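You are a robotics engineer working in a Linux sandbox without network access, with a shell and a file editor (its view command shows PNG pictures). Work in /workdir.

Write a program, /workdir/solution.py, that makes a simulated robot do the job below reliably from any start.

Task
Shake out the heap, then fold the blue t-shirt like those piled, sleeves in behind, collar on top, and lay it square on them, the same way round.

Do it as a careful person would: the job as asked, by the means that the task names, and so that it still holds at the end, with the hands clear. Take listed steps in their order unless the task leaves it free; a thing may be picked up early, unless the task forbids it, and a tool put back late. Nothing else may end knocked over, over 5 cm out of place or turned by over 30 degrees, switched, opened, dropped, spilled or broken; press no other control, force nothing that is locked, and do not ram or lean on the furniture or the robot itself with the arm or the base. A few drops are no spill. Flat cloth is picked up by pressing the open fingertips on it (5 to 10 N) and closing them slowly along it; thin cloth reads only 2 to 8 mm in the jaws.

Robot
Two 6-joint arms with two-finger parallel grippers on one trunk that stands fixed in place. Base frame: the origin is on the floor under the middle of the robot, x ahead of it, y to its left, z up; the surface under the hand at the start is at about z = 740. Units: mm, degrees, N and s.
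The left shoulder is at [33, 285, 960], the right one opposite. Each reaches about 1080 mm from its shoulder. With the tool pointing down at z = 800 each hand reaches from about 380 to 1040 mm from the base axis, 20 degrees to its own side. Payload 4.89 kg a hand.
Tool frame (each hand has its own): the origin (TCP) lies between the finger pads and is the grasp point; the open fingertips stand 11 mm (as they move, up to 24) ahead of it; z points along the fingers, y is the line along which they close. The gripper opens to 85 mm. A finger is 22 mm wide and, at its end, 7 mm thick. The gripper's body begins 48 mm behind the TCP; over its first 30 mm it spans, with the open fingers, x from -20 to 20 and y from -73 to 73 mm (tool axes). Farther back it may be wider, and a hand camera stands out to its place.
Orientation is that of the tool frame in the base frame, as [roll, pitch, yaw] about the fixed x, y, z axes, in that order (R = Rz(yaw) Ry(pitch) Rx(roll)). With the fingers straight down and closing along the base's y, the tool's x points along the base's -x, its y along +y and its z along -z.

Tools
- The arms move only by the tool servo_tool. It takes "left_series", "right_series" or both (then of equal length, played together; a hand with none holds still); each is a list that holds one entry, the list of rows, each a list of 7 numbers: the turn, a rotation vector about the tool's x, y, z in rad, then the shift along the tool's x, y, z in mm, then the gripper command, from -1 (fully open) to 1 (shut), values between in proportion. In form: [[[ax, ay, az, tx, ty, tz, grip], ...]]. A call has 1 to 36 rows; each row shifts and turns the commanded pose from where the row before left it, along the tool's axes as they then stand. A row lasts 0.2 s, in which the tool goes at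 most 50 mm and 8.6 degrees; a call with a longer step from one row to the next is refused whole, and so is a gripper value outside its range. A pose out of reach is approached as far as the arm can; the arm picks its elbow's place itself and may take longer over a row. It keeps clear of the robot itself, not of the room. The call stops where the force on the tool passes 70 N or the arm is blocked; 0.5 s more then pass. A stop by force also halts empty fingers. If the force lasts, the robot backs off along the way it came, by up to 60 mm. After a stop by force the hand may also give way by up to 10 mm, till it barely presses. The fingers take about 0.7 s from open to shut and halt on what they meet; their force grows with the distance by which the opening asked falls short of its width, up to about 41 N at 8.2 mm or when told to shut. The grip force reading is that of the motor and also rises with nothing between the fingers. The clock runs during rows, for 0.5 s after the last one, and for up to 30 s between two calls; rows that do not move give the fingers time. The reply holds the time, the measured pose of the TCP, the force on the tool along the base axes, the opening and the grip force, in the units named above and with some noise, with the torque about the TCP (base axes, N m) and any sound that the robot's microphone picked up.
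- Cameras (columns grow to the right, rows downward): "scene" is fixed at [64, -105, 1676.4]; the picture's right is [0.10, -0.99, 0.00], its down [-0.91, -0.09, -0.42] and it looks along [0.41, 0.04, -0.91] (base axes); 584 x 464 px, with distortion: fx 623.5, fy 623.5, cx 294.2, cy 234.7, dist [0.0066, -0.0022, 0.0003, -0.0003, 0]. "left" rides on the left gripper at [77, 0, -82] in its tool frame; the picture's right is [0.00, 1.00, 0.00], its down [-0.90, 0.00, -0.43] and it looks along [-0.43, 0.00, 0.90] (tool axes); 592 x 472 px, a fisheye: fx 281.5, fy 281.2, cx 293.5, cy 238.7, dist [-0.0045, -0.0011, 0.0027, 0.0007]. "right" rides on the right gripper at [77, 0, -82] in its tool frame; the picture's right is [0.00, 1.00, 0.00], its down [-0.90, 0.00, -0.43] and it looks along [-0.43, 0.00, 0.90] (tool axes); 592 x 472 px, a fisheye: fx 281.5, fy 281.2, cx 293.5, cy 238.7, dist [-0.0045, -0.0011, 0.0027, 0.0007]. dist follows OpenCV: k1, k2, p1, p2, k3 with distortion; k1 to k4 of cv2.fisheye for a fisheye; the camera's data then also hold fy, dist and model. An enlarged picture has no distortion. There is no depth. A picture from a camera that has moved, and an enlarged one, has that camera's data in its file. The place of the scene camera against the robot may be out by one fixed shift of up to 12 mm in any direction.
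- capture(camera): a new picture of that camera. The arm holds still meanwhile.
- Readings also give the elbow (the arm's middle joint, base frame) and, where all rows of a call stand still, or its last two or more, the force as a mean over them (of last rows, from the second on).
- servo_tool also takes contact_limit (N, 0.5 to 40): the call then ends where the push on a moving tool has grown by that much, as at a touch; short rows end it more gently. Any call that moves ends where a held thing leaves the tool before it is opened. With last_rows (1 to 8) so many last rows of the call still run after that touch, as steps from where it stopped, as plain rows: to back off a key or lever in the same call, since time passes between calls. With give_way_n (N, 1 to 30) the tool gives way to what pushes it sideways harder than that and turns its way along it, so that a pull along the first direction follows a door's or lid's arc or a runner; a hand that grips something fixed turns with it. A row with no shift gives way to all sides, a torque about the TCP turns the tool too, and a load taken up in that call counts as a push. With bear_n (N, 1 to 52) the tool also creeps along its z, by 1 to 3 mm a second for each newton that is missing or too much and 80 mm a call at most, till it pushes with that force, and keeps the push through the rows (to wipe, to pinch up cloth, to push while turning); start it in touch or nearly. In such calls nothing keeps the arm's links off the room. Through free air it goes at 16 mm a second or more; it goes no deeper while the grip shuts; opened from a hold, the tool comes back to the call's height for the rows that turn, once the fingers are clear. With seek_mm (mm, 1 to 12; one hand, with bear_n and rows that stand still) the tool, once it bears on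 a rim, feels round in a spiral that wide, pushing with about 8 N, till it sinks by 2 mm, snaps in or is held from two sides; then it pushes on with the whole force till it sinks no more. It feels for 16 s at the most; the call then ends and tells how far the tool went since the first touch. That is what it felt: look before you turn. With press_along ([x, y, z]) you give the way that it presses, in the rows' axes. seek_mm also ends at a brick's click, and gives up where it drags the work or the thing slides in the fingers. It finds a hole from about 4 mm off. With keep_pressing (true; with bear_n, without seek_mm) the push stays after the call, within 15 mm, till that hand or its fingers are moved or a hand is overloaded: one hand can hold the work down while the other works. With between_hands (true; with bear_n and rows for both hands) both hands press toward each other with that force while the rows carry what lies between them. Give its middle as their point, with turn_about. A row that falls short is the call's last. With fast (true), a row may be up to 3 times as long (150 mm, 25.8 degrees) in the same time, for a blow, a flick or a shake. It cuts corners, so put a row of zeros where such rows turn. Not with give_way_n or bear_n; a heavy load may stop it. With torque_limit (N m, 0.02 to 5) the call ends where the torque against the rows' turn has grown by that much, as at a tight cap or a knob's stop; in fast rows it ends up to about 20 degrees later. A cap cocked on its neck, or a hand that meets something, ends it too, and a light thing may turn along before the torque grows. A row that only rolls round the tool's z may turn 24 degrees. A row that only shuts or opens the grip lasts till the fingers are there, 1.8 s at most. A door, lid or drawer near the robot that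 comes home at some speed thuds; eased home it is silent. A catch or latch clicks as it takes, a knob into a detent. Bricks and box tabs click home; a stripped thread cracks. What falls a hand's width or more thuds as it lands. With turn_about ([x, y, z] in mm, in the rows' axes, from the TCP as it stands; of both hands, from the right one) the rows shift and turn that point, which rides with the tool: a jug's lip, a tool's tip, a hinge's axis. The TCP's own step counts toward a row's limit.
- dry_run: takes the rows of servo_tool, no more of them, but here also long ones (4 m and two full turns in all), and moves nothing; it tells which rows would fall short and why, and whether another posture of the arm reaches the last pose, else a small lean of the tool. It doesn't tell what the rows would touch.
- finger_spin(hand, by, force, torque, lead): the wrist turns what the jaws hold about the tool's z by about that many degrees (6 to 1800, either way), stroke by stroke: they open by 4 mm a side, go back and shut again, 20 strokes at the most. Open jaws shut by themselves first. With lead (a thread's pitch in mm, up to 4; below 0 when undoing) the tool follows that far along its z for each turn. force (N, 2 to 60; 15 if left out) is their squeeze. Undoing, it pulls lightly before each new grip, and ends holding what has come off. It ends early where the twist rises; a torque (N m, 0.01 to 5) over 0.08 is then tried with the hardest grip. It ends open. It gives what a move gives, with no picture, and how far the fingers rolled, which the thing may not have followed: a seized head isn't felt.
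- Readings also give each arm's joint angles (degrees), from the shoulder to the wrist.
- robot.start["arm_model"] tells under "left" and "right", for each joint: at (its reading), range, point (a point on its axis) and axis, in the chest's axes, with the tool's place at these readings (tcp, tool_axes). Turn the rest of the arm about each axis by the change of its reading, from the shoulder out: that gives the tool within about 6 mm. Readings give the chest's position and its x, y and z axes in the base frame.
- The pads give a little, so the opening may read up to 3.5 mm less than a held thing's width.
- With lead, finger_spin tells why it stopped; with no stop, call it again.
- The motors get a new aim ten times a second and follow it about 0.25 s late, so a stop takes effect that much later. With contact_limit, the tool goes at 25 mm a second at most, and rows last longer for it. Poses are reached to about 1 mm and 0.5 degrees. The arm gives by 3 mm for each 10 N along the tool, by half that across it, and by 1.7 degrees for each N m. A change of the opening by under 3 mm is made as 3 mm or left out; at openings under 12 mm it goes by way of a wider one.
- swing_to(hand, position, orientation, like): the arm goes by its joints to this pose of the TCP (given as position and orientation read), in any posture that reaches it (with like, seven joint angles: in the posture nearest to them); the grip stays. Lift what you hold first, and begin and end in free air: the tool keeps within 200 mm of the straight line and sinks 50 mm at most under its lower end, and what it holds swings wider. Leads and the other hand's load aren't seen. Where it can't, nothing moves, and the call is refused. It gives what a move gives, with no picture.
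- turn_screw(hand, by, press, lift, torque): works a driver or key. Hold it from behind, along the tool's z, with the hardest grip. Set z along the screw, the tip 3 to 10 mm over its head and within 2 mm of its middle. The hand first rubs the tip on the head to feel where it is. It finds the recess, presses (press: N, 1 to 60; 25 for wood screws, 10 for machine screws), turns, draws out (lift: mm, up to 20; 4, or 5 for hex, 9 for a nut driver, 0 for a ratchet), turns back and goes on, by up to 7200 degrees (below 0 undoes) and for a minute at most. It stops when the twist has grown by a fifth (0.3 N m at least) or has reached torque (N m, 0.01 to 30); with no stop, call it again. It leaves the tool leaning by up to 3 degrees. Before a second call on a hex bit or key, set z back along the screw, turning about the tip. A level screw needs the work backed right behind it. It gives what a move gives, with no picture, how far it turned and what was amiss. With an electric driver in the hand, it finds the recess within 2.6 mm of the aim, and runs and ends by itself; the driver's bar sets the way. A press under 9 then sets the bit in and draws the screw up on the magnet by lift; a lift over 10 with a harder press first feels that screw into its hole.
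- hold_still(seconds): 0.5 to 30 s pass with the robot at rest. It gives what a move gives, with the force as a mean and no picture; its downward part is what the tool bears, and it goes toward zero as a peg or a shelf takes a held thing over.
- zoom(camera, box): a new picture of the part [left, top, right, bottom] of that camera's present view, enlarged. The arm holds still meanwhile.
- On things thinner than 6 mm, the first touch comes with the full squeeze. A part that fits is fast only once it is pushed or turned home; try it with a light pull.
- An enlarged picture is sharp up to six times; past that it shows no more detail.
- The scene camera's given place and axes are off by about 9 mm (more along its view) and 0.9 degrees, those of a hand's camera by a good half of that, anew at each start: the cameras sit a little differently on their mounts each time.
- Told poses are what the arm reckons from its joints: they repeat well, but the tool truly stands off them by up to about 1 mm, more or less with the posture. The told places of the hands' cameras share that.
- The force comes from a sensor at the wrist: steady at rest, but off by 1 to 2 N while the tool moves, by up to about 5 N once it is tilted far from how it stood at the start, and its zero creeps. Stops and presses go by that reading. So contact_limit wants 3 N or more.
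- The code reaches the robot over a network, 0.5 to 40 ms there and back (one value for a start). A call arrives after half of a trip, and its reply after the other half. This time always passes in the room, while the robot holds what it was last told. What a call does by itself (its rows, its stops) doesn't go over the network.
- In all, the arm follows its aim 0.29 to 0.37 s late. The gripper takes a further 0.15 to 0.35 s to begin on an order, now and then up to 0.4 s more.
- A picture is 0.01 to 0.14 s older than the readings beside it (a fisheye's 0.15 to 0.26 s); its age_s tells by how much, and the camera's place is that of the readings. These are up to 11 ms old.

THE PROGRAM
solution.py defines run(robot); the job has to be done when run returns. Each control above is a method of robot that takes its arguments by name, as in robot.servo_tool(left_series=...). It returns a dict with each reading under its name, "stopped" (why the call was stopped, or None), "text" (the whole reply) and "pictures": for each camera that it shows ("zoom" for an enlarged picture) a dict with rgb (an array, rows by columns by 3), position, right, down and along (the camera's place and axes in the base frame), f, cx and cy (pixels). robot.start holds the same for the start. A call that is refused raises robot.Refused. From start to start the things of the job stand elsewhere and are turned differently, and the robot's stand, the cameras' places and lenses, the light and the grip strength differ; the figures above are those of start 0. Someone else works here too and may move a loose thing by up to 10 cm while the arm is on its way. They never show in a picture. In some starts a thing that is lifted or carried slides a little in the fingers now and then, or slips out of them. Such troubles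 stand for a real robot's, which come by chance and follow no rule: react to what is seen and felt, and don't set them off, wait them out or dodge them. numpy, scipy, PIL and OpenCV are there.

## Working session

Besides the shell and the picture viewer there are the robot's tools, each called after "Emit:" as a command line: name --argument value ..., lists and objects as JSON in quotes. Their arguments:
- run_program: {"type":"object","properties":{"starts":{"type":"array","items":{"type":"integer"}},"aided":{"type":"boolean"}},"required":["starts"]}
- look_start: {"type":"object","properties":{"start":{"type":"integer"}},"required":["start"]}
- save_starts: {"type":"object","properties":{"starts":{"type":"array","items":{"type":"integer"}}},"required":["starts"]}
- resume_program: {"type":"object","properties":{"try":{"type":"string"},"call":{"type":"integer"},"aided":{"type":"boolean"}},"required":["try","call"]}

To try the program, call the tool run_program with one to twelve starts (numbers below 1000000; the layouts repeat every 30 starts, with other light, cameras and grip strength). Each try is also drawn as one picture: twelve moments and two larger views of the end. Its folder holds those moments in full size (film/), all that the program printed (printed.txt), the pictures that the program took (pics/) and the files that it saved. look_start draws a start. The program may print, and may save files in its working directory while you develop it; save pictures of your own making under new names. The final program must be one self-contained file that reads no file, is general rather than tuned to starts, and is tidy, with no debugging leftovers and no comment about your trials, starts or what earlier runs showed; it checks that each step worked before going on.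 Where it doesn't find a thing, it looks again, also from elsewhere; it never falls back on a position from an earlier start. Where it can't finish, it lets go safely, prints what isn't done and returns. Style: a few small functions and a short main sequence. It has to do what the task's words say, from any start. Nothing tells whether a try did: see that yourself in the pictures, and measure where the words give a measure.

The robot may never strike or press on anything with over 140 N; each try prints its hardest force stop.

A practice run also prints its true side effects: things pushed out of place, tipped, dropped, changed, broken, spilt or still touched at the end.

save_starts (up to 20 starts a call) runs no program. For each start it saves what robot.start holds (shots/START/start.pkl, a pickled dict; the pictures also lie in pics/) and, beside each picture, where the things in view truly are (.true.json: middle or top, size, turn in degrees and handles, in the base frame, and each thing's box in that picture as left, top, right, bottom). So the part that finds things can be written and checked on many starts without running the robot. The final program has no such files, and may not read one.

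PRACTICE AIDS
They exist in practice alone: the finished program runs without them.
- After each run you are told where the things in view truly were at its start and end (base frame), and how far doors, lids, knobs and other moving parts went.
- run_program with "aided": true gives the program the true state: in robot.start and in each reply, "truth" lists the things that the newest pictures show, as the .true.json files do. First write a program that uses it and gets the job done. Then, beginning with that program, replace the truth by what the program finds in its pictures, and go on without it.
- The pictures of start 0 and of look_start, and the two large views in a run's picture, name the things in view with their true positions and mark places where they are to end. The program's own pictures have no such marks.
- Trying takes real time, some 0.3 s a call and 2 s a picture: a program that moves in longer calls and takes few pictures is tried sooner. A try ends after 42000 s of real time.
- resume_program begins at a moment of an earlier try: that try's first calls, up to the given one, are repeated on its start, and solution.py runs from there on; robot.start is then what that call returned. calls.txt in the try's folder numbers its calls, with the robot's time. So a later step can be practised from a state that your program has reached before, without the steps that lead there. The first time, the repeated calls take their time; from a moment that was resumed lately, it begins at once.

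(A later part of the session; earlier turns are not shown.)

```bash
cd /workdir; cat dev/st.py; for s in 84 88; do echo == $s; grep -v "rows\|cap left\|stretch\|^press\|^[0-9]" runs/030_start$s/log.txt | cut -c1-170; done
```

```text
# all looks of tries as rows of top views: st.py res run_start[:from:to] ...
import sys,re; sys.path.insert(0,'/workdir/dev')
from show import *
from tv import topview
res=float(sys.argv[1]); rows=[]
for arg in sys.argv[2:]:
    run,*r=arg.split(':'); L=open(f'/workdir/runs/{run}/log.txt').read().split('\n')
    near,far,left=map(float,[l for l in L if re.match(r'\d',l)][0].split()[:3]); row=[]
    looks=[]
    for i,l in enumerate(L):
        m=re.match(r'#(\d+) cap left',l)
        if m and 'cap right' in L[i+1] and (L[i+2].startswith('===') or L[i-1].startswith('snap')):
            t=re.findall(r"'(\w+)'",L[i+2]) if L[i+2].startswith('===') else [L[i-1][5:]]
            looks.append((int(m[1]),t[-1] if t else 'start'))
    for n,t in looks[slice(*map(int,r)) if r else slice(1,None)]:
        im=topview(run,[n,n+1],(int(far)-700,int(far)+20),(int(left)-880,int(left)+20),745,res)
        cv2.putText(im,f'{run[-2:]} {t}',(45,20),0,0.55,(0,0,255),2); row.append(im)
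    rows.append(row)
n=max(map(len,rows)); n=min(n,int(1900/rows[0][0].shape[1])); ims=[]
for r in rows: ims+=r+[r[0]*0]*(-len(r)%n)
tile(ims,n)
== 84
#3 cap right [[489, -221, 742], [462, -197, 741], [506, -140, 771], [502, -154, 744]] [350.0, -125.0, 819.0] 0.13
mount left [ 3.2 14.3]
#11 cap right [[489, -221, 742], [462, -197, 741], [506, -140, 771], [502, -154, 744]] [350.0, -125.0, 819.0] 0.13
#13 cap right [[489, -221, 742], [462, -197, 741], [506, -140, 771], [502, -154, 744]] [350.0, -125.0, 819.0] 0.13
mount right [ 1.8 -8.5]
#14 cap right [[489, -221, 742], [462, -197, 741], [506, -140, 771], [502, -154, 744]] [350.0, -125.0, 819.0] 0.13
#17 cap right [[489, -221, 742], [462, -197, 741], [506, -140, 771], [502, -154, 744]] [350.0, -125.0, 819.0] 0.13
=== look ['survey'] extent 290.68 area 50512
#23 cap right [[672, 74, 742], [561, -2, 741], [592, 164, 741], [737, 211, 768]] [785.0, 338.0, 747.0] 0.23
=== look ['survey', 'heap'] extent 512.85 area 78532
flank 1 score -0.91 share 0.44 [813.5 433.1] 102.51 corner 0.0 False letters 0.0
flank -1 score -0.92 share 0.21 [828.6 227.5] 338.69 corner 0.0 False letters 0.0
tip [566. -28.] -114.8
#31 cap right [[480, 33, 741], [436, -187, 742], [670, 170, 741], [635, 363, 741]] [715.0, 311.0, 744.0] 0.35
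=== look ['survey', 'heap', 'tip'] extent 732.06 area 120900
flank -1 score -0.71 share 0.56 [765.7 224.8] 345.64 corner 0.0 False letters 0.0
flank 1 score -0.74 share 0.53 [664.5  28.9] 316.51 corner 0.0 False letters 0.0
ends {'left': array([732., 400.]), 'right': array([ 390., -194.])}
#42 cap right [[456, -44, 750], [784, -204, 741], [357, 96, 747], [667, 483, 744]] [585.0, 397.0, 742.0] 0.56
=== look ['survey', 'heap', 'tip', 'ends'] extent 723.31 area 191824
flank 1 score 0.51 share 0.63 [566.2 408.1] 121.34 corner 0.54 False letters 0.0
flank -1 score 0.43 share 0.56 [493.7 384.6] 94.75 corner 0.62 False letters 0.0
ends {'left': array([642., 444.]), 'right': array([ 792., -218.])}
#53 cap right [[479, -11, 755], [760, -207, 743], [363, -38, 741], [765, 475, 745]] [419.0, 314.0, 742.0] 0.63
=== look ['survey', 'heap', 'tip', 'ends', 'ends'] extent 706.55 area 215516
flank 1 score 0.93 share 0.98 [398.4 322. ] 137.47 corner 0.58 False letters 0.0
flank -1 score 0.21 share 0.37 [ 358.5 -143.6] 210.24 corner 0.67 False letters 0.0
ends {'left': array([466., 356.]), 'right': array([ 792., -212.])}
#65 cap right [[585, 74, 760], [751, -198, 746], [430, 195, 749], [487, 407, 750]] [732.0, 420.0, 747.0] 0.39
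=== look ['survey', 'heap', 'tip', 'ends', 'ends', 'ends'] extent 713.18 area 132068
flank 1 score 0.13 share 0.56 [840.8 375.3] 54.95 corner 0.0 False letters 0.0
flank -1 score -0.19 share 0.35 [399.1 339.1] 132.09 corner 0.0 False letters 0.0
tip [ 792. -214.] -66.42
#74 cap right [[484, 40, 742], [375, -171, 744], [750, 77, 749], [823, 273, 741]] [652.0, 364.0, 742.0] 0.35
=== look ['survey', 'heap', 'tip', 'ends', 'ends', 'ends', 'tip'] extent 697.57 area 118080
flank 1 score 0.09 share 0.63 [786.9 307.6] 66.42 corner 0.5 False letters 0.0
flank -1 score -0.03 share 0.7 [637.3 438.1] 50.35 corner 0.62 False letters 0.0
ends {'left': array([646., 386.]), 'right': array([ 404., -206.])}
#87 cap right [[610, 80, 761], [750, -211, 741], [441, 210, 747], [549, 427, 741]] [756.0, 425.0, 755.0] 0.4
=== look ['survey', 'heap', 'tip', 'ends', 'ends', 'ends', 'tip', 'ends'] extent 714.56 area 138068
flank 1 score 0.11 share 0.63 [697.9 467.6] 109.02 corner 0.5 False letters 0.0
flank -1 score -0.18 share 0.16 [396.6 340.5] 133.45 corner 0.0 False letters 0.0
ends {'left': array([546., 406.]), 'right': array([ 800., -222.])}
#100 cap right [[491, -37, 745], [742, -199, 742], [562, 287, 762], [780, 456, 751]] [581.0, 406.0, 742.0] 0.34
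=== look ['survey', 'heap', 'tip', 'ends', 'ends', 'ends', 'tip', 'ends', 'ends'] extent 701.71 area 114108
flank -1 score -0.24 share 0.51 [ 822.9 -142.3] 278.51 corner 0.83 False letters 0.0
flank 1 score -0.27 share 0.56 [854.6 428.1] 75.46 corner 1.0 False letters 0.0
ends {'left': array([524., 400.]), 'right': array([ 776., -204.])}
#112 cap right [[554, 58, 752], [772, -191, 774], [448, 179, 745], [536, 424, 744]] [728.0, 433.0, 753.0] 0.39
=== look ['survey', 'heap', 'tip', 'ends', 'ends', 'ends', 'tip', 'ends', 'ends', 'ends'] extent 700.82 area 133236
flank 1 score 0.19 share 0.53 [858.3 387. ] 56.81 corner 0.0 False letters 0.0
flank -1 score -0.05 share 0.21 [827.9 -35.4] 282.01 corner 0.21 False letters 0.0
tip [ 780. -210.] -69.63
#120 cap right [[526, -60, 742], [415, -214, 757], [604, 247, 741], [705, 398, 752]] [819.0, 323.0, 747.0] 0.36
=== look ['survey', 'heap', 'tip', 'ends', 'ends', 'ends', 'tip', 'ends', 'ends', 'ends', 'tip'] extent 730.66 area 120424
flank 1 score -0.03 share 0.53 [884.8 280.5] 55.89 corner 0.71 False letters 0.0
flank -1 score -0.44 share 0.4 [ 536.  -306.2] 242.31 corner 0.54 False letters 0.0
ends {'left': array([722., 382.]), 'right': array([ 390., -202.])}
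snap timeout
#132 cap right [[472, -22, 745], [791, -213, 749], [546, 257, 744], [779, 464, 753]] [666.0, 421.0, 742.0] 0.39
finished ['survey', 'heap', 'tip', 'ends', 'ends', 'ends', 'tip', 'ends', 'ends', 'ends', 'tip', 'ends'] 7790.74
== 88
#3 cap right [[564, -46, 742], [528, -43, 741], [529, 28, 770], [534, 15, 744]] [395.0, -51.0, 819.0] 0.12
mount left [-1.5 -1.6]
#11 cap right [[564, -46, 742], [528, -43, 741], [529, 28, 770], [534, 15, 744]] [395.0, -51.0, 819.0] 0.12
#13 cap right [[564, -46, 742], [528, -43, 741], [529, 28, 770], [534, 15, 744]] [395.0, -51.0, 819.0] 0.12
mount right [ 4.1 -1.8]
#14 cap right [[564, -46, 742], [528, -43, 741], [529, 28, 770], [534, 15, 744]] [395.0, -51.0, 819.0] 0.12
#17 cap right [[564, -46, 742], [528, -43, 741], [529, 28, 770], [534, 15, 744]] [395.0, -51.0, 819.0] 0.12
=== look ['survey'] extent 274.55 area 44660
#23 cap right [[659, 168, 742], [576, 62, 742], [610, 230, 741], [750, 305, 746]] [746.0, 385.0, 759.0] 0.23
=== look ['survey', 'heap'] extent 501.82 area 77296
flank 1 score -0.93 share 0.23 [671.3 108.7] 306.51 corner 0.0 False letters 0.0
flank -1 score -0.96 share 0.42 [498.1 204. ] 162.04 corner 0.0 False letters 0.0
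tip [572.  70.] -112.9
#31 cap right [[529, 57, 742], [387, -158, 752], [628, 208, 741], [733, 502, 754]] [716.0, 387.0, 750.0] 0.36
=== look ['survey', 'heap', 'tip'] extent 763.08 area 121788
flank 1 score -0.31 share 0.4 [969.  336.3] 41.0 corner 0.5 False letters 0.0
flank -1 score -0.82 share 0.56 [353.8 -94.3] 186.23 corner 0.0 False letters 0.0
ends {'left': array([724., 492.]), 'right': array([ 390., -142.])}
#43 cap right [[477, 75, 749], [793, -186, 746], [324, 40, 746], [787, 554, 755]] [457.0, 390.0, 742.0] 0.62
=== look ['survey', 'heap', 'tip', 'ends'] extent 764.32 area 212048
flank 1 score 0.9 share 1.0 [438.3 403.2] 137.81 corner 0.5 False letters 0.0
flank -1 score 0.41 share 0.53 [480.6 478.4] 96.45 corner 0.62 False letters 0.0
side {'left': array([377.6, 242.4]), 'right': array([ 794., -172.])} 54
TROUBLE stopped in row 10 (left hand): the force on the tool passed its limit at 70 N (the readings are from after the stop); the commanded pose is now the measured one
snap trouble
#48 cap scene
#52 cap right [[477, 80, 753], [785, -191, 744], [321, 67, 745], [772, 551, 757]] [448.0, 388.0, 742.0] 0.61
=== look ['survey', 'heap', 'tip', 'ends'] extent 758.76 area 209260
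flank 1 score 0.84 share 0.93 [437.5 402.1] 138.04 corner 0.58 False letters 0.0
flank -1 score 0.46 share 0.58 [485.7 482.6] 96.17 corner 0.62 False letters 0.0
side {'left': array([385.5, 233.6]), 'right': array([ 770., -158.])} 54
#62 cap right [[622, 39, 749], [288, -157, 747], [450, 342, 741], [845, 287, 741]] [524.0, 474.0, 742.0] 0.71
=== look ['survey', 'heap', 'tip', 'ends', 'side'] extent 734.47 area 246892
flank -1 score 0.88 share 0.98 [525.6 495.3] 83.15 corner 0.88 False letters 0.0
flank 1 score 0.72 share 0.91 [543.5 495.2] 88.5 corner 0.83 False letters 0.0
side {'left': array([677.7, 419.6]), 'right': array([674., -54.])} 54
#71 cap right [[323, -61, 741], [684, -197, 747], [728, 294, 741], [491, 212, 751]] [468.0, 392.0, 742.0] 0.72
=== look ['survey', 'heap', 'tip', 'ends', 'side', 'side'] extent 707.11 area 251136
flank -1 score 0.84 share 1.0 [468.3 413.6] 94.61 corner 0.96 False letters 1356.0
flank 1 score 0.55 share 0.72 [479.  419.7] 98.42 corner 1.0 False letters 1356.0
side {'left': array([632.8, 363.7]), 'right': array([ 684., -216.])} 54
#81 cap right [[691, -123, 742], [335, -98, 744], [517, 369, 754], [765, 364, 741]] [496.0, 512.0, 742.0] 0.76
=== look ['survey', 'heap', 'tip', 'ends', 'side', 'side', 'side'] extent 718.68 area 264320
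flank -1 score 0.82 share 0.95 [487.7 530. ] 88.78 corner 1.0 True letters 0.0
flank 1 score 0.61 share 0.79 [ 436.6 -161.1] 262.76 corner 0.5 False letters 0.0
side {'left': array([662.1, 455.2]), 'right': array([ 651.1, -107.9])} 0
#92 cap right [[356, -150, 746], [654, -139, 742], [777, 337, 746], [486, 370, 746]] [487.0, 513.0, 742.0] 0.75
=== look ['survey', 'heap', 'tip', 'ends', 'side', 'side', 'side', 'side'] extent 729.33 area 259208
tip [ 696. -120.] -60.26
#100 cap right [[585, 101, 742], [387, -123, 744], [620, 297, 751], [593, 421, 741]] [823.0, 363.0, 747.0] 0.43
=== look ['survey', 'heap', 'tip', 'ends', 'side', 'side', 'side', 'side', 'tip'] extent 745.75 area 149464
flank 1 score 0.57 share 0.77 [778.4 484.9] 72.24 corner 0.5 False letters 640.0
flank -1 score -0.47 share 0.3 [794.7 440. ] 10.88 corner 0.0 False letters 80.0
ends {'left': array([730., 468.]), 'right': array([ 382., -146.])}
#113 cap right [[466, 31, 745], [762, -151, 742], [422, 210, 745], [601, 522, 751]] [648.0, 511.0, 742.0] 0.56
=== look ['survey', 'heap', 'tip', 'ends', 'side', 'side', 'side', 'side', 'tip', 'ends'] extent 762.21 area 193548
flank -1 score 0.4 share 0.4 [674.1 -65.4] 265.14 corner 0.75 False letters 0.0
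flank 1 score 0.34 share 0.33 [615.5 445.7] 113.56 corner 0.62 False letters 0.0
ends {'left': array([602., 506.]), 'right': array([ 782., -158.])}
TROUBLE stopped in row 3 (left hand): the held thing left the tool; the commanded pose is now the measured one
snap trouble
#118 cap scene
#122 cap right [[466, 31, 745], [762, -151, 742], [422, 210, 745], [600, 522, 751]] [647.0, 512.0, 742.0] 0.56
=== look ['survey', 'heap', 'tip', 'ends', 'side', 'side', 'side', 'side', 'tip', 'ends'] extent 766.85 area 195416
flank -1 score 0.46 share 0.65 [523.5 -33.2] 235.99 corner 0.79 False letters 0.0
flank 1 score 0.2 share 0.28 [668.9 498.7] 110.91 corner 0.58 False letters 0.0
ends {'left': array([608., 510.]), 'right': array([ 782., -152.])}
#134 cap right [[517, 52, 749], [778, -161, 745], [325, 53, 741], [790, 553, 770]] [464.0, 404.0, 743.0] 0.63
=== look ['survey', 'heap', 'tip', 'ends', 'side', 'side', 'side', 'side', 'tip', 'ends', 'ends'] extent 748.1 area 217932
flank 1 score 0.86 share 0.91 [454.6 416.1] 136.06 corner 0.58 False letters 0.0
flank -1 score 0.2 share 0.35 [346.8 -43.6] 196.77 corner 0.0 False letters 0.0
side {'left': array([392.5, 253.7]), 'right': array([ 792., -152.])} 54
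snap timeout
#143 cap right [[593, 18, 758], [295, -122, 761], [444, 341, 741], [839, 311, 743]] [503.0, 481.0, 742.0] 0.66
finished ['survey', 'heap', 'tip', 'ends', 'side', 'side', 'side', 'side', 'tip', 'ends', 'ends', 'side'] 7510.46
```

```bash
cd /workdir; ls; wc -l dev/p*.py; cat dev/mk.sh; cat dev/p1_arms.py
```

```text
dev
out
pics
runs
shots
solution.py
start0
  207 dev/p1_arms.py
  201 dev/p2_see.py
  198 dev/p3_shirt.py
  376 dev/p4_do.py
  140 dev/p5_main.py
   25 dev/pk.py
 1147 total
# dev build: mk.sh [extra file]; final build: mk.sh final
cd /workdir/dev
if [ "$1" = final ]; then cat p1_arms.py p2_see.py p3_shirt.py p4_do.py p5_main.py | grep -v '#DBG' > ../solution.py
else cat p1_arms.py p2_see.py p3_shirt.py p4_do.py p5_main.py debug.py $1 > ../solution.py; fi
"""Shake out the t-shirt, fold it like those on the pile and lay it on them."""
import cv2
import numpy as np
from scipy.spatial import cKDTree
from scipy.spatial.transform import Rotation

TABLE = 740.0
LEFT, RIGHT = HANDS = ("left", "right")
SIDE = {LEFT: 1, RIGHT: -1}
ARM_BASE = {LEFT: np.array([60.0, 420.0, 960.0]), RIGHT: np.array([60.0, -420.0, 960.0])}
TIP = 24.0          # shut fingertips ahead of the TCP
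WRIST = 266.0       # wrist behind the shut fingertips
OPEN = 85.0
CAMERA = 77.0       # camera beside the TCP
GIVE = 0.3          # mm that the arm yields to each newton
BITE = 50.0         # opening with which flat cloth is pinched
THIN = 0.4          # least opening that shows cloth between the fingers
TAUT = 1.5          # pull between the hands at which cloth is taut
DROP = 530.0        # height from which the shirt hangs clear of the table by one side
WIDTH, LENGTH = 276.0, 372.0    # the folded shirt
ROLL = 6.0          # cloth taken up by the turn of a fold
VIEWS = 540, 680, 440   # x of the places from which the whole table is looked over
STEPS = 28          # steps after which the job is given up; it takes nine if all goes well


class Trouble(Exception):
    """A step did not work; the hands let go and the shirt is looked at anew."""


def unit(degrees):
    a = np.radians(degrees)
    return np.array([np.cos(a), np.sin(a)])


def bearing(v):
    return np.degrees(np.arctan2(v[1], v[0]))


def across(v):
    """v turned a quarter to the left."""
    return np.stack([-v[..., 1], v[..., 0]], -1)


# ---------------------------------------------------------------- the arms
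# A pose is [x, y, z of the shut fingertips, yaw, lean towards x, lean towards y].

def attitude(p):
    lean = Rotation.from_rotvec([p[5], -p[4], 0], degrees=True)
    return lean * Rotation.from_euler("ZY", [p[3], 180], degrees=True)


def heading(hand, xy):
    """Bearing of the plane in which the arm reaches for xy."""
    d = np.asarray(xy)[:2] - ARM_BASE[hand][:2]
    return bearing(d) + SIDE[hand] * np.degrees(np.arcsin(min(1, 134 / np.hypot(*d))))


def extension(hand, tip, leans):
    """Distance from shoulder to wrist for each lean of the fingers."""
    along = Rotation.from_rotvec(np.c_[leans[:, 1], -leans[:, 0], 0 * leans[:, 0]], degrees=True).apply([0, 0, -1])
    w = tip - WRIST * along - ARM_BASE[hand]
    r = np.maximum(np.hypot(w[:, 0], w[:, 1]), 135)
    plane = np.arctan2(w[:, 1], w[:, 0]) + SIDE[hand] * np.arcsin(134 / r)
    pitch = np.arctan2(along[:, 0] * np.cos(plane) + along[:, 1] * np.sin(plane), -along[:, 2])
    return np.hypot(np.sqrt(r * r - 134 ** 2) - 100 * np.cos(pitch), w[:, 2] - 100 * np.sin(pitch))


def pose(hand, xy, z, yaw, level=False, lean=np.zeros(2)):
    """Fingers down, leaning no more than reach asks; `level` keeps both tips equally high."""
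    tip = np.array([xy[0], xy[1], z], float)
    plane = heading(hand, tip)
    yaw = np.clip(yaw, plane - 168, plane + 168)
    more = np.arange(-34.0, 35) if level else np.arange(-30.0, 100)
    leans = lean + more[:, None] * unit(yaw if level else plane) - level * (lean @ unit(yaw + 90)) * unit(yaw + 90)
    reach = extension(hand, tip, leans)
    strain = np.maximum(reach - 785, 0) + np.maximum(270 - reach, 0)
    return np.r_[tip, yaw, leans[np.argmin(strain + 0.3 * np.abs(more))]]


def level_yaw(hand, xy, yaw):
    """The yaw nearest to this one at which the hand reaches xy with both fingertips on the table."""
    for share in np.linspace(0, 1, 7):
        nearer = yaw + share * ((heading(hand, xy) - yaw + 90) % 180 - 90)
        p = pose(hand, xy, TABLE + 30, nearer, level=True)
        if extension(hand, p[:3], p[None, 4:])[0] < 788:
            break
    return nearer


def radius(hand, xy):
    return np.linalg.norm(xy - ARM_BASE[hand][:2], axis=-1)


def within(hand, xy, most):
    """The point nearest to xy within this radius of the arm's base."""
    return xy - (xy - ARM_BASE[hand][:2]) * max(1 - most / radius(hand, xy), 0)


def farthest(hand, y, radius):
    """The greatest x at this y within `radius` of the arm's base."""
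    base = ARM_BASE[hand]
    return base[0] + np.sqrt(max(radius ** 2 - (y - base[1]) ** 2, 0))


class Arms:
    def __init__(self, robot):
        self.robot, self.reading = robot, robot.start
        self.opening = {h: OPEN if self.width(h) > 12 else 0.0 for h in HANDS}
        self.pose = {h: self.measured(h) for h in HANDS}
        self.corner = np.full(2, np.inf)
        self.mount = {h: np.zeros(3) for h in HANDS}

    def poses(self, places, level=False):
        """A pose for each hand's (xy, z, yaw). Wrists lean away from each other, the trunk and the walls."""
        apart, most = np.zeros(2), {h: 0.0 if radius(h, place[0]) > 900 else 32.0 for h, place in places.items()}
        x, y = places[LEFT][0] if LEFT in places else (0, 0)
        outward = np.clip((470 - x) / 4, 0, 50) * np.clip((-y - 60) / 160, 0, 1)
        for _ in range(4):
            result = {}
            for h, (xy, z, yaw) in places.items():
                lean = -SIDE[h] * unit(bearing(apart)) * min(np.linalg.norm(apart), most[h])
                lean += np.clip((xy - self.corner + [115, 90]) / [2, 4.5], 0, [30, 16]) - [outward, 0]
                result[h] = pose(h, xy, z, yaw, level, lean)
            if len(result) == 2:
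                gap = np.subtract(*(result[h][:2] - attitude(result[h]).apply([0, 0, WRIST])[:2] for h in HANDS))
                apart += unit(bearing(gap)) * max(245 + 35 * (0 in most.values()) - np.linalg.norm(gap), 0) / 9
        return result

    def width(self, hand):
        return self.reading[hand + "_grip_width"]

    def holds(self, hand, least=THIN):
        return self.opening[hand] == 0 and self.width(hand) > least

    def force(self, hand):
        return np.array(self.reading[hand + "_force"], float)

    def tool(self, hand):
        turn = Rotation.from_euler("xyz", self.reading[hand + "_orientation"], degrees=True)
        return np.array(self.reading[hand + "_position"], float), turn

    def measured(self, hand):
        tcp, turn = self.tool(hand)
        along = turn.apply([0, 0, 1])
        lean = unit(bearing(along)) * np.degrees(np.arccos(np.clip(-along[2], -1, 1)))
        upright = Rotation.from_rotvec([-lean[1], lean[0], 0], degrees=True) * turn
        plane = heading(hand, tcp)
        yaw = plane + (bearing(upright.apply([-1, 0, 0])) - plane + 180) % 360 - 180
        return np.r_[tcp + TIP * along, yaw, lean]

    def rows(self, hand, track):
        at, turn = self.tool(hand)
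        last, rows = self.pose[hand], []
        for p, opening in track:
            step = np.zeros(6)
            if not np.array_equal(p, last):
                aim = attitude(p)
                tcp = p[:3] - aim.apply([0, 0, TIP])
                step = np.r_[(turn.inv() * aim).as_rotvec(), turn.inv().apply(tcp - at)]
                at, turn, last = tcp, aim, p
            rows.append([*step.tolist(), float(1 - 2 * opening / OPEN)])
        return rows

    def go(self, *legs):
        """Each leg is a dict: a pose for left and right, `grip` ({hand: opening}), `step` (mm a row)."""
        now, opening = dict(self.pose), dict(self.opening)
        hands = [h for h in HANDS if any(h in leg or h in leg.get("grip", ()) for leg in legs)]
        tracks = {h: [] for h in hands}
        for leg in legs:
            opening.update(leg.get("grip", {}))
            gap = {h: leg.get(h, now[h]) - now[h] for h in hands}
            n = max(max(np.linalg.norm(g[:3]) / leg.get("step", 90), np.linalg.norm(g[3:]) / 18)
                    for g in gap.values())
            n = max(1, int(np.ceil(n - 0.1)))
            for h in hands:
                tracks[h] += [(now[h] + gap[h] * (k / n), opening[h]) for k in range(1, n + 1)]
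                now[h] = tracks[h][-1][0]
        for first in range(0, len(tracks[hands[0]]), 36):
            self.play({h: t[first:first + 36] for h, t in tracks.items()})

    def play(self, tracks):
        series = {h + "_series": [self.rows(h, t)] for h, t in tracks.items()}
        try:
            self.reading = self.robot.servo_tool(**series, fast=True)
        except self.robot.Refused as why:
            self.pose = {h: self.measured(h) for h in HANDS}
            raise Trouble(f"a move was refused: {why}")
        stopped = self.reading["stopped"]
        if any(np.linalg.norm((self.measured(h) - track[-1][0])[:3]) > 40 for h, track in tracks.items()):
            stopped = stopped or "an arm fell short of its aim"
        for h, track in tracks.items():
            self.pose[h], self.opening[h] = track[-1]
            if stopped or np.linalg.norm((self.measured(h) - self.pose[h])[:3]) > 4:
                self.pose[h] = self.measured(h)
            if stopped:
                self.opening[h] = min(self.width(h), OPEN) if self.width(h) > 12 else 0.0
        if stopped:
            raise Trouble(stopped)

    def picture(self, camera):
        pic = self.robot.capture(camera=camera)["pictures"][camera]
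        if camera == "scene": return pic  #DBG
        return dict(pic, position=pic["position"] + self.tool(camera)[1].apply(self.mount[camera]))

    def pictures(self):
        return [self.picture(h) for h in HANDS]
```

```bash
cd /workdir; cat dev/p2_see.py
```

```text
# ---------------------------------------------------------------- seeing

CELL = 2.0
WOOD = -0.41        # blueness of the table
GRID = np.stack(np.meshgrid(np.arange(100, 1300, CELL), np.arange(-860, 940, CELL), indexing="ij"), -1)

# Half of the flat shirt's outline: mm to the side of its middle, mm down from the collar.
COLLAR, SHOULDER, ARMPIT, HEM = (80, 0), (207, 66), (234, 275), (230, 677)
BODY = [[(-80, 0), (-40, 20), (40, 20), COLLAR, SHOULDER], [(234, 295), (232, 480)]]
SLEEVES = [[SHOULDER, (368, 177), (283, 280), ARMPIT]], [[SHOULDER, (339, 219), (281, 305), (234, 288)]]
PRINT = 186
CORNER = [[(231, 540), HEM, (90, 677)]]
FOLDED = [(0, 8), (70, 0), (85, 14), (137, 22), (137, 352), (0, 352)]


def project(pic, points):
    """Pixel of each point in a hand's fisheye picture, and whether it lies in view."""
    d = points - np.asarray(pic["position"])
    x, y, z = d @ np.asarray(pic["right"]), d @ np.asarray(pic["down"]), d @ np.asarray(pic["along"])
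    r = np.hypot(x, y) + 1e-9
    angle = np.arctan2(r, z)
    scale = angle * np.polyval([*pic["dist"][::-1], 1], angle ** 2) / r
    u, v = pic["cx"] + pic["f"] * x * scale, pic["cy"] + pic["fy"] * y * scale
    rows, columns = pic["rgb"].shape[:2]
    return u, v, (angle < 1.0) & (u > 1) & (v > 1) & (u < columns - 2) & (v < rows - 2)


def blueness(pic):
    """log(blue / red), balanced on the wood; nan on the dark fingers."""
    rgb = cv2.GaussianBlur(np.asarray(pic["rgb"], np.float32), (0, 0), 0.7) + 3
    blue, bright = np.log(rgb[..., 2] / rgb[..., 0]), rgb.max(2)
    wood = (blue < -0.2) & (bright > 90)
    if wood.sum() > 3000:
        blue -= np.median(blue[wood]) - WOOD
    dark = (bright < 0.3 * np.percentile(bright, 90)) & (blue < 0.55)
    blue[cv2.dilate(cv2.morphologyEx(dark.astype("u1"), cv2.MORPH_OPEN, disc(4)), disc(4)) > 0] = np.nan
    return blue


def disc(mm):
    return cv2.getStructuringElement(cv2.MORPH_ELLIPSE, (2 * int(mm / CELL) + 1,) * 2)


def plan(pics, z):
    """Blueness of the plane at height z on GRID, from the picture that sees each place best."""
    points = np.dstack([GRID[::4, ::4], np.full(GRID[::4, ::4].shape[:2], z)])
    fine = [(np.indices(GRID.shape[:2])[k] / 4).astype("f4") for k in (1, 0)]
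    total, weights = 0, 0
    for pic in pics:
        u, v, seen = project(pic, points)
        worth = seen * (np.linalg.norm(points - np.asarray(pic["position"]), axis=2) / 500) ** -16
        u, v, worth = (cv2.remap(a.astype("f4"), *fine, cv2.INTER_LINEAR) for a in (u, v, worth))
        blue = cv2.remap(blueness(pic), u, v, cv2.INTER_LINEAR, borderValue=np.nan)
        worth[np.isnan(blue)] = 0
        total, weights = total + np.nan_to_num(blue) * worth, weights + worth
    return np.where(weights > 0, total / np.maximum(weights, 1e-30), np.nan)


def largest(mask):
    count, labels, stats, _ = cv2.connectedComponentsWithStats(mask.astype("u1"))
    return labels == 1 + np.argmax(stats[1:, cv2.CC_STAT_AREA]) if count > 1 else labels > 0


def filled(mask):
    outlines, _ = cv2.findContours(mask.astype("u1"), cv2.RETR_EXTERNAL, cv2.CHAIN_APPROX_NONE)
    return cv2.drawContours(np.zeros(mask.shape, "u1"), outlines, -1, 1, -1) > 0


def blue_parts(blue):
    core = cv2.morphologyEx((blue > 0.45).astype("u1"), cv2.MORPH_OPEN, disc(4))
    return (cv2.dilate(core, disc(4)) > 0) & (blue > 0.12)


def lettering(blue, mask):
    """The points of the pale print that lie within a mask of cloth."""
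    shade = cv2.medianBlur((np.nan_to_num(blue, nan=1).clip(0, 1) * 255).astype("u1"), 31) / 255
    return GRID[(cv2.erode(mask.astype("u1"), disc(8)) > 0) & (blue < shade - 0.3)]


def rim(mask, blue):
    """Points and outward normals of the mask's outline where it borders on wood."""
    outlines, _ = cv2.findContours(mask.astype("u1"), cv2.RETR_EXTERNAL, cv2.CHAIN_APPROX_NONE)
    j, i = np.vstack([o[::2, 0] for o in outlines]).T
    slope = np.stack([g[i, j] for g in np.gradient(cv2.GaussianBlur(mask.astype("f4"), (0, 0), 2.5))], -1)
    normals = -slope / (np.linalg.norm(slope, axis=1, keepdims=True) + 1e-9)
    points = GRID[i, j] + normals * CELL / 2
    real = at(blue, points + 7 * normals) < -0.1
    return points[real], normals[real]


def at(chart, points):
    cells = np.clip(np.round((points - GRID[0, 0]) / CELL).astype(int), 0, np.array(chart.shape) - 1)
    return chart[cells[..., 0], cells[..., 1]]


def turned(points, degrees):
    c, s = unit(degrees)
    return np.asarray(points, float) @ np.array([[c, s], [-s, c]])


def pattern(lines, side=1):
    """Points and outward normals along lines of corners, in a frame whose x points to the collar."""
    lines = [np.array([(-down, side * out) for out, down in line], float) for line in lines]
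    points, normals = [], []
    for a, b in (pair for line in lines for pair in zip(line, line[1:])):
        length = np.linalg.norm(b - a)
        n = int(np.ceil(length / 12))
        points += [a + (b - a) * (k + 0.5) / n for k in range(n)]
        normals += [-side * across((b - a) / length)] * n
    return np.array(points), np.array(normals)


class Match:
    """A pattern drawn onto an outline: its origin, the bearing of its x and the share of it that fits."""

    def __init__(self, edge, shape, centre, angle):
        points, normals = edge
        tree, middle = cKDTree(np.c_[points, 14 * normals]), shape[0].mean(0)
        for limit in (25, 20, 16, 13, 11, 11, 11):
            own, facing = turned(shape[0] - middle, angle), turned(shape[1], angle)
            distance, k = tree.query(np.c_[centre + own, 14 * facing])
            fits = distance < limit
            lever = np.c_[facing, np.sum(across(own) * facing, 1) / 100][fits]
            off = np.sum((points[k] - centre - own) * facing, 1)[fits]
            shift = np.linalg.solve(lever.T @ lever + 0.3 * np.eye(3), lever.T @ off)
            centre, angle = centre + shift[:2], angle + np.degrees(shift[2] / 100)
        self.origin, self.angle = centre - turned(middle, angle), angle
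        self.share, self.misfit = fits.mean(), np.minimum(distance, 11).mean()

    def place(self, out, down):
        return self.origin + turned(np.stack([-np.asarray(down), out], -1), self.angle)


def matches(edge, shape, angles, about=None, count=8):
    """The likeliest places of a pattern on an outline, found by votes."""
    points, normals = edge[0][::2], edge[1][::2]
    peaks = []
    for angle in angles if len(points) > 20 else ():
        i, j = np.nonzero(normals @ turned(shape[1], angle).T > 0.93)
        votes = points[i] - turned(shape[0] - shape[0].mean(0), angle)[j]
        if about is not None:
            votes = votes[np.linalg.norm(votes - about, axis=1) < 110]
        box = np.histogram2d(*votes.T, bins=(120, 180), range=((100, 1300), (-860, 940)))[0]
        box = cv2.GaussianBlur(box, (3, 3), 0.8)
        k = np.unravel_index(np.argmax(box), box.shape)
        peaks.append((-box[k], angle, GRID[0, 0] + 10 * np.array(k) + 5))
    return [Match(edge, shape, centre, angle) for _, angle, centre in sorted(peaks)[:count]]


class Pile:
    """The folded shirts: middle, bearing of the collar, size and height of the top."""

    def __init__(self, pic, about=None, top=TABLE + 45):
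        blue = plan([pic], top - 6)
        self.mask = mask = filled(blue_parts(blue))
        if not mask.any():
            raise Trouble("the pile is not in view")
        edge, shape = rim(mask, blue), [np.vstack(a) for a in zip(pattern([FOLDED]), pattern([FOLDED], -1))]
        found = matches(edge, shape, range(0, 360, 4), about)
        found += [Match(edge, shape, m.origin + turned(shape[0].mean(0), m.angle), m.angle + 180) for m in found]
        best = min(found, key=lambda m: m.misfit, default=None)
        if best is None or best.share < 0.5:
            raise Trouble("the pile is not in view")
        self.angle, self.top, self.share = (best.angle + 180) % 360 - 180, top, best.share
        points, normals = turned(edge[0] - best.origin, -best.angle), turned(edge[1], -best.angle)

        def side(axis, sign, expected):
            own = points[(sign * normals[:, axis] > 0.8) & (np.abs(points[:, axis] - expected) < 15)
                         & (np.abs(points - [-FOLDED[-1][1] / 2, 0]) < 200).all(1), axis]
            return sign * np.percentile(sign * own, 85 if expected == 0 else 50) if len(own) > 10 else expected

        half, length = FOLDED[-2]
        collar, fold, left, right = side(0, 1, 0), side(0, -1, -length), side(1, 1, half), side(1, -1, -half)
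        self.length, self.width = collar - fold, left - right
        self.centre = best.place((left + right) / 2, -(collar + fold) / 2)
        self.left = self.centre[1] + np.abs(unit(self.angle)[::-1]) @ [self.length, self.width] / 2
        self.print = self.print_on(blue, mask)

    def print_on(self, blue, mask):
        """The lettering on top, in the pile's own axes."""
        points = lettering(blue, mask)
        return turned(points[self.covers(points, 0)] - self.centre, -self.angle)

    def is_topped(self, pic):
        """Whether a shirt now lies face up and square on the pile, with nothing hanging over its edges."""
        blue = plan([pic], self.top + 4)
        mask = filled(blue_parts(blue))
        new = GRID[mask & (cv2.dilate(self.mask.astype("u1"), disc(4)) == 0)]
        over, text = np.sum(self.covers(new, 90) & ~self.covers(new, 25)) * CELL ** 2, self.print_on(blue, mask)
        note("topped", "over", over, "print", len(self.print), len(text), self.print.mean(0), len(text) and text.mean(0))  #DBG
        if over > 120 or len(text) < 0.6 * len(self.print):
            return False
        slope = np.polyfit(text[:, 1], text[:, 0], 1)[0]
        note("slope", slope)  #DBG
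        return abs(slope) < 0.12 and (np.abs(text.mean(0) - [LENGTH / 2 - PRINT - 2, 0]) < [20, 25]).all()

    def covers(self, points, margin):
        own = np.abs(turned(points - self.centre, -self.angle))
        return (own[..., 0] < self.length / 2 + margin) & (own[..., 1] < self.width / 2 + margin)
```

```bash
cd /workdir; cat dev/p3_shirt.py
```

```text
class Bench:
    """The table's edges and the pile."""

    def __init__(self, pics):
        blue = plan(pics, TABLE)
        wood = cv2.morphologyEx((blue < -0.2).astype("u1"), cv2.MORPH_OPEN, disc(10)) > 0
        wood &= largest(cv2.dilate((wood | blue_parts(blue)).astype("u1"), disc(6)))
        xs, ys = GRID[wood.sum(1) * CELL > 200, 0, 0], GRID[0, wood.sum(0) * CELL > 200, 1]
        if not len(xs) or not len(ys):
            raise Trouble("the table is not in view")
        self.near, self.far, self.left = xs[0], xs[-1], ys[-1]
        self.pile = Pile(pics[-1])

    def workable(self, points):
        """Whether the fingers can come down on the table at these points."""
        x, y = points[..., 0], points[..., 1]
        return ((x > max(self.near + 22, 345)) & (x < self.far - 88) & (y < self.left - 14)
                & ~self.pile.covers(points, 42))


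class Shirt:
    """The loose shirt as seen from above."""

    def __init__(self, pics, bench, z=TABLE + 5):
        self.bench, self.blue = bench, plan(pics, z)
        off = np.maximum.reduce([GRID[..., 0] - bench.far, GRID[..., 1] - bench.left, bench.near - GRID[..., 0]])
        self.blue[bench.pile.covers(GRID, 22) | (off > 70)] = np.nan
        parts = blue_parts(self.blue)
        self.blue[(off > -12) & ~parts] = WOOD
        self.mask = filled(largest(cv2.morphologyEx(parts.astype("u1"), cv2.MORPH_CLOSE, disc(6))))
        self.points = GRID[self.mask]
        if len(self.points) * CELL ** 2 < 15000:
            raise Trouble("the shirt is not in view")
        self.edge = rim(self.mask, self.blue)
        self.depth = cv2.distanceTransform(self.mask.astype("u1"), cv2.DIST_L2, 5) * CELL
        self.lettering = lettering(self.blue, self.mask)

    def middle(self):
        """The point of the cloth nearest to its middle that is clear of the pile."""
        inside = GRID[self.depth >= min(16, self.depth.max())]
        return inside[np.argmin(np.linalg.norm(inside - self.points.mean(0), axis=1)
                                + 1e4 * self.bench.pile.covers(inside, 42))]

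    def tip(self, hand, score):
        """The point in reach, a little inside the outline, at which `score` is highest."""
        inside = GRID[self.depth >= 16]
        inside = inside[self.bench.workable(inside) & (radius(hand, inside) < 1000)]
        if not len(inside):
            raise Trouble("the shirt lies out of reach")
        return inside[np.argmax(score(inside))]

    def axis(self):
        """The direction, to the left, of the outline's longest chord, and its length."""
        hull = cv2.convexHull(self.points.astype("f4"))[:, 0]
        chords = (hull[:, None] - hull).reshape(-1, 2)
        chord = chords[np.argmax(np.linalg.norm(chords, axis=1))]
        return unit((bearing(chord) + 20) % 180 - 20), np.linalg.norm(chord)

    def last_cloth(self, start, way, inset):
        """Going from `start` along `way`: the point that lies `inset` before the cloth ends."""
        line = start + np.arange(0, 160.0)[:, None] * way
        return line[np.argmin(np.r_[at(self.mask, line[:-1]), False])] - inset * way

    def collar(self, start, up):
        """Where the line from `start` along `up` is level with the top of the collar."""
        along, aside = turned(self.points - start, -bearing(up)).T
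        return start + up * (np.sort(np.where(np.abs(aside) < 130, along, 0))[-25] + 2)

    def flanks(self):
        """The sides of the shirt that lie flat from collar to armpit, the clearest first."""
        found = []
        for side in (1, -1):
            shapes = [pattern(BODY + sleeve, side) for sleeve in SLEEVES]
            fits = [Flank(self, m, side) for s in shapes for m in matches(self.edge, s, range(0, 360, 6), count=5)]
            found += sorted(fits, key=lambda f: -f.score)[:1]
        return sorted(found, key=lambda f: -f.score)

    def free_side(self):
        """Shoulder and hem corner of the near side of a shirt that lies doubled from collar to hem, or None."""
        shapes = [pattern([[(150, 36)] + sleeve[0]]) for sleeve in SLEEVES]
        fits = [m for shape in shapes for m in matches(self.edge, shape, range(30, 85, 6), count=4)]
        sleeve = min(fits, key=lambda m: m.misfit, default=None)
        if sleeve is None or sleeve.share < 0.72:
            return None
        due, top = sleeve.place(*HEM), sleeve.place(205, 80)
        corner = self.tip(RIGHT, lambda p: p @ unit(sleeve.angle + 150) - 1e4 * (np.linalg.norm(p - due, axis=1) > 240))
        if 460 < np.linalg.norm(corner - sleeve.place(355, 195)) < 590:
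            return {LEFT: self.tip(LEFT, lambda p: -np.linalg.norm(p - top, axis=1)), RIGHT: corner}


def loose_shirt(pics, bench, z=TABLE + 5):
    """The shirt beside the pile, or None if these pictures show none."""
    try:
        return Shirt(pics, bench, z)
    except Trouble:
        return None


class Flank:
    """One side of the shirt: shoulder, sleeve and side seam, and the hem's corner if it lies square."""

    def __init__(self, shirt, match, side):
        self.shirt, self.side, share, body = shirt, side, match.share, pattern(BODY, side)
        self.match = match = Match(shirt.edge, body, match.origin + turned(body[0].mean(0), match.angle), match.angle)
        self.up, self.out = unit(match.angle), side * unit(match.angle + 90)
        out, down = np.meshgrid(np.arange(0, 200, 20), np.arange(90, 500, 20))
        self.score = (share + match.share) / 2 - 2 * np.mean(at(shirt.blue, match.place(side * out, down)) < -0.1)
        shape = pattern(CORNER, side)
        expected = match.origin + turned(shape[0].mean(0), match.angle)
        corners = matches(shirt.edge, shape, match.angle + np.arange(-18, 19, 6), expected, 3)
        self.corner = min(corners, key=lambda m: m.misfit, default=None)
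        own = turned(shirt.lettering - match.origin, -match.angle)
        self.lettering = np.sum((np.abs(own[:, 0] + PRINT) < 45) & (np.abs(own[:, 1]) < 110)) * CELL ** 2

    def square(self):
        if self.corner is None or self.corner.share < 0.75:
            return False
        seam = self.corner.place(self.side * HEM[0], HEM[1]) - self.match.place(self.side * ARMPIT[0], ARMPIT[1])
        return abs(np.linalg.norm(seam) - HEM[1] + ARMPIT[1]) < 40 and abs(seam @ self.out) < 45

    def shoulder(self, out):
        return self.shirt.last_cloth(self.match.place(self.side * out, 100), self.up, 20)

    def hem(self, out):
        return self.shirt.last_cloth(self.corner.place(self.side * out, HEM[1] - 60), -unit(self.corner.angle), 20)

    def hem_corner(self):
        """The corner between side seam and hem, if there is one near its due place."""
        due = self.match.place(self.side * HEM[0], HEM[1])
        corner = self.shirt.tip(RIGHT, lambda p: p @ (0.5 * self.out - self.up)
                                - 1e4 * (np.linalg.norm(p - due, axis=1) > 170))
        return corner if np.linalg.norm(corner - due) <= 170 else None

    def sleeve(self):
        """The outermost point of the sleeve at which the left hand can pinch it, or None."""
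        points = self.match.place(self.side * np.array([332, 318, 305, 290, 275]), [186, 190, 190, 175, 155])
        points = points[(at(self.shirt.depth, points) > 14) & self.shirt.bench.workable(points)]
        return min(points, key=lambda p: max(radius(LEFT, p), 950), default=None)

    def crease(self):
        """The ends, at shoulder and hem, of the fold on the other side, if it is straight and in its place."""
        up, left = turned(self.shirt.points - self.match.origin, -self.match.angle).T
        stations = np.linspace(60, 635, 30)
        out = np.array([np.max(-self.side * left[np.abs(up + s) < 4], initial=0) for s in stations]) + CELL / 2
        line = robust_line(stations, out)
        ends = self.match.place(-self.side * np.polyval(line, [50, 650]), [50, 650])
        halves = np.polyval(line, 50), (self.corner.place(self.side * HEM[0], 650) - ends[1]) @ self.out - HEM[0]
        wave = np.abs(out - np.polyval(line, stations)).max()
        note("crease", np.array(halves), wave)  #DBG
        return ends if wave < 14 and (np.abs(np.subtract(halves, WIDTH / 2)) < [18, 25]).all() else None


class Strip:
    """The shirt with both sides folded in and its collar to the left, measured along its length.

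    It points along the middle between its sides or, if `boxed`, along the smallest box round it."""

    def __init__(self, shirt, boxed=False):
        self.shirt, centre = shirt, shirt.points.mean(0)
        along, aside = turned(shirt.points - centre, -90).T
        stations = np.linspace(along.max() - 60, along.min() + 35, 40)
        slices = [aside[np.abs(along - s) < 4] for s in stations]
        sides = np.array([(s.max(), s.min()) if len(s) else (0, 0) for s in slices]).T
        lines = [robust_line(stations, side) for side in sides]
        self.bulge = max(np.max(sign * (s - np.polyval(k, stations))) for sign, s, k in zip((1, -1), sides, lines))
        self.widths = np.polyval(lines[0] - lines[1], stations[[0, -1]]) + CELL
        slope, offset = (lines[0] + lines[1]) / 2
        self.up = unit(box_bearing(shirt.points) if boxed else 90 + np.degrees(np.arctan(slope)))
        self.collar = shirt.collar(centre - [offset, 0], self.up)
        points, normals = shirt.edge
        down, out = (self.collar - points) @ self.up, (points - self.collar) @ across(self.up)
        on = (normals @ self.up < -0.8) & (np.abs(out) < 115) & (down > 100)
        slope, self.length = robust_line(out[on], down[on]) if on.sum() > 12 else (0, down.max())
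        self.skew = abs(slope) * self.widths[1] / 2

    def neat(self, length):
        return (abs(self.length - length) < 0.04 * length and (np.abs(self.widths - WIDTH - 6) < 24).all()
                and self.bulge < 13 and self.skew < 14)

    def place(self, out, down):
        return self.collar - down * self.up + out * across(self.up)


def box_bearing(points):
    def area(angle):
        return np.prod(np.diff(np.percentile(turned(points, -angle), [0.5, 99.5], axis=0), axis=0))

    return min(np.arange(75, 105, 0.25), key=area)


def robust_line(x, y):
    weights = np.ones(len(x))
    for _ in range(8):
        line = np.polyfit(x, y, 1, w=weights)
        weights = 1 / np.hypot(y - np.polyval(line, x), 3)
    return line
```

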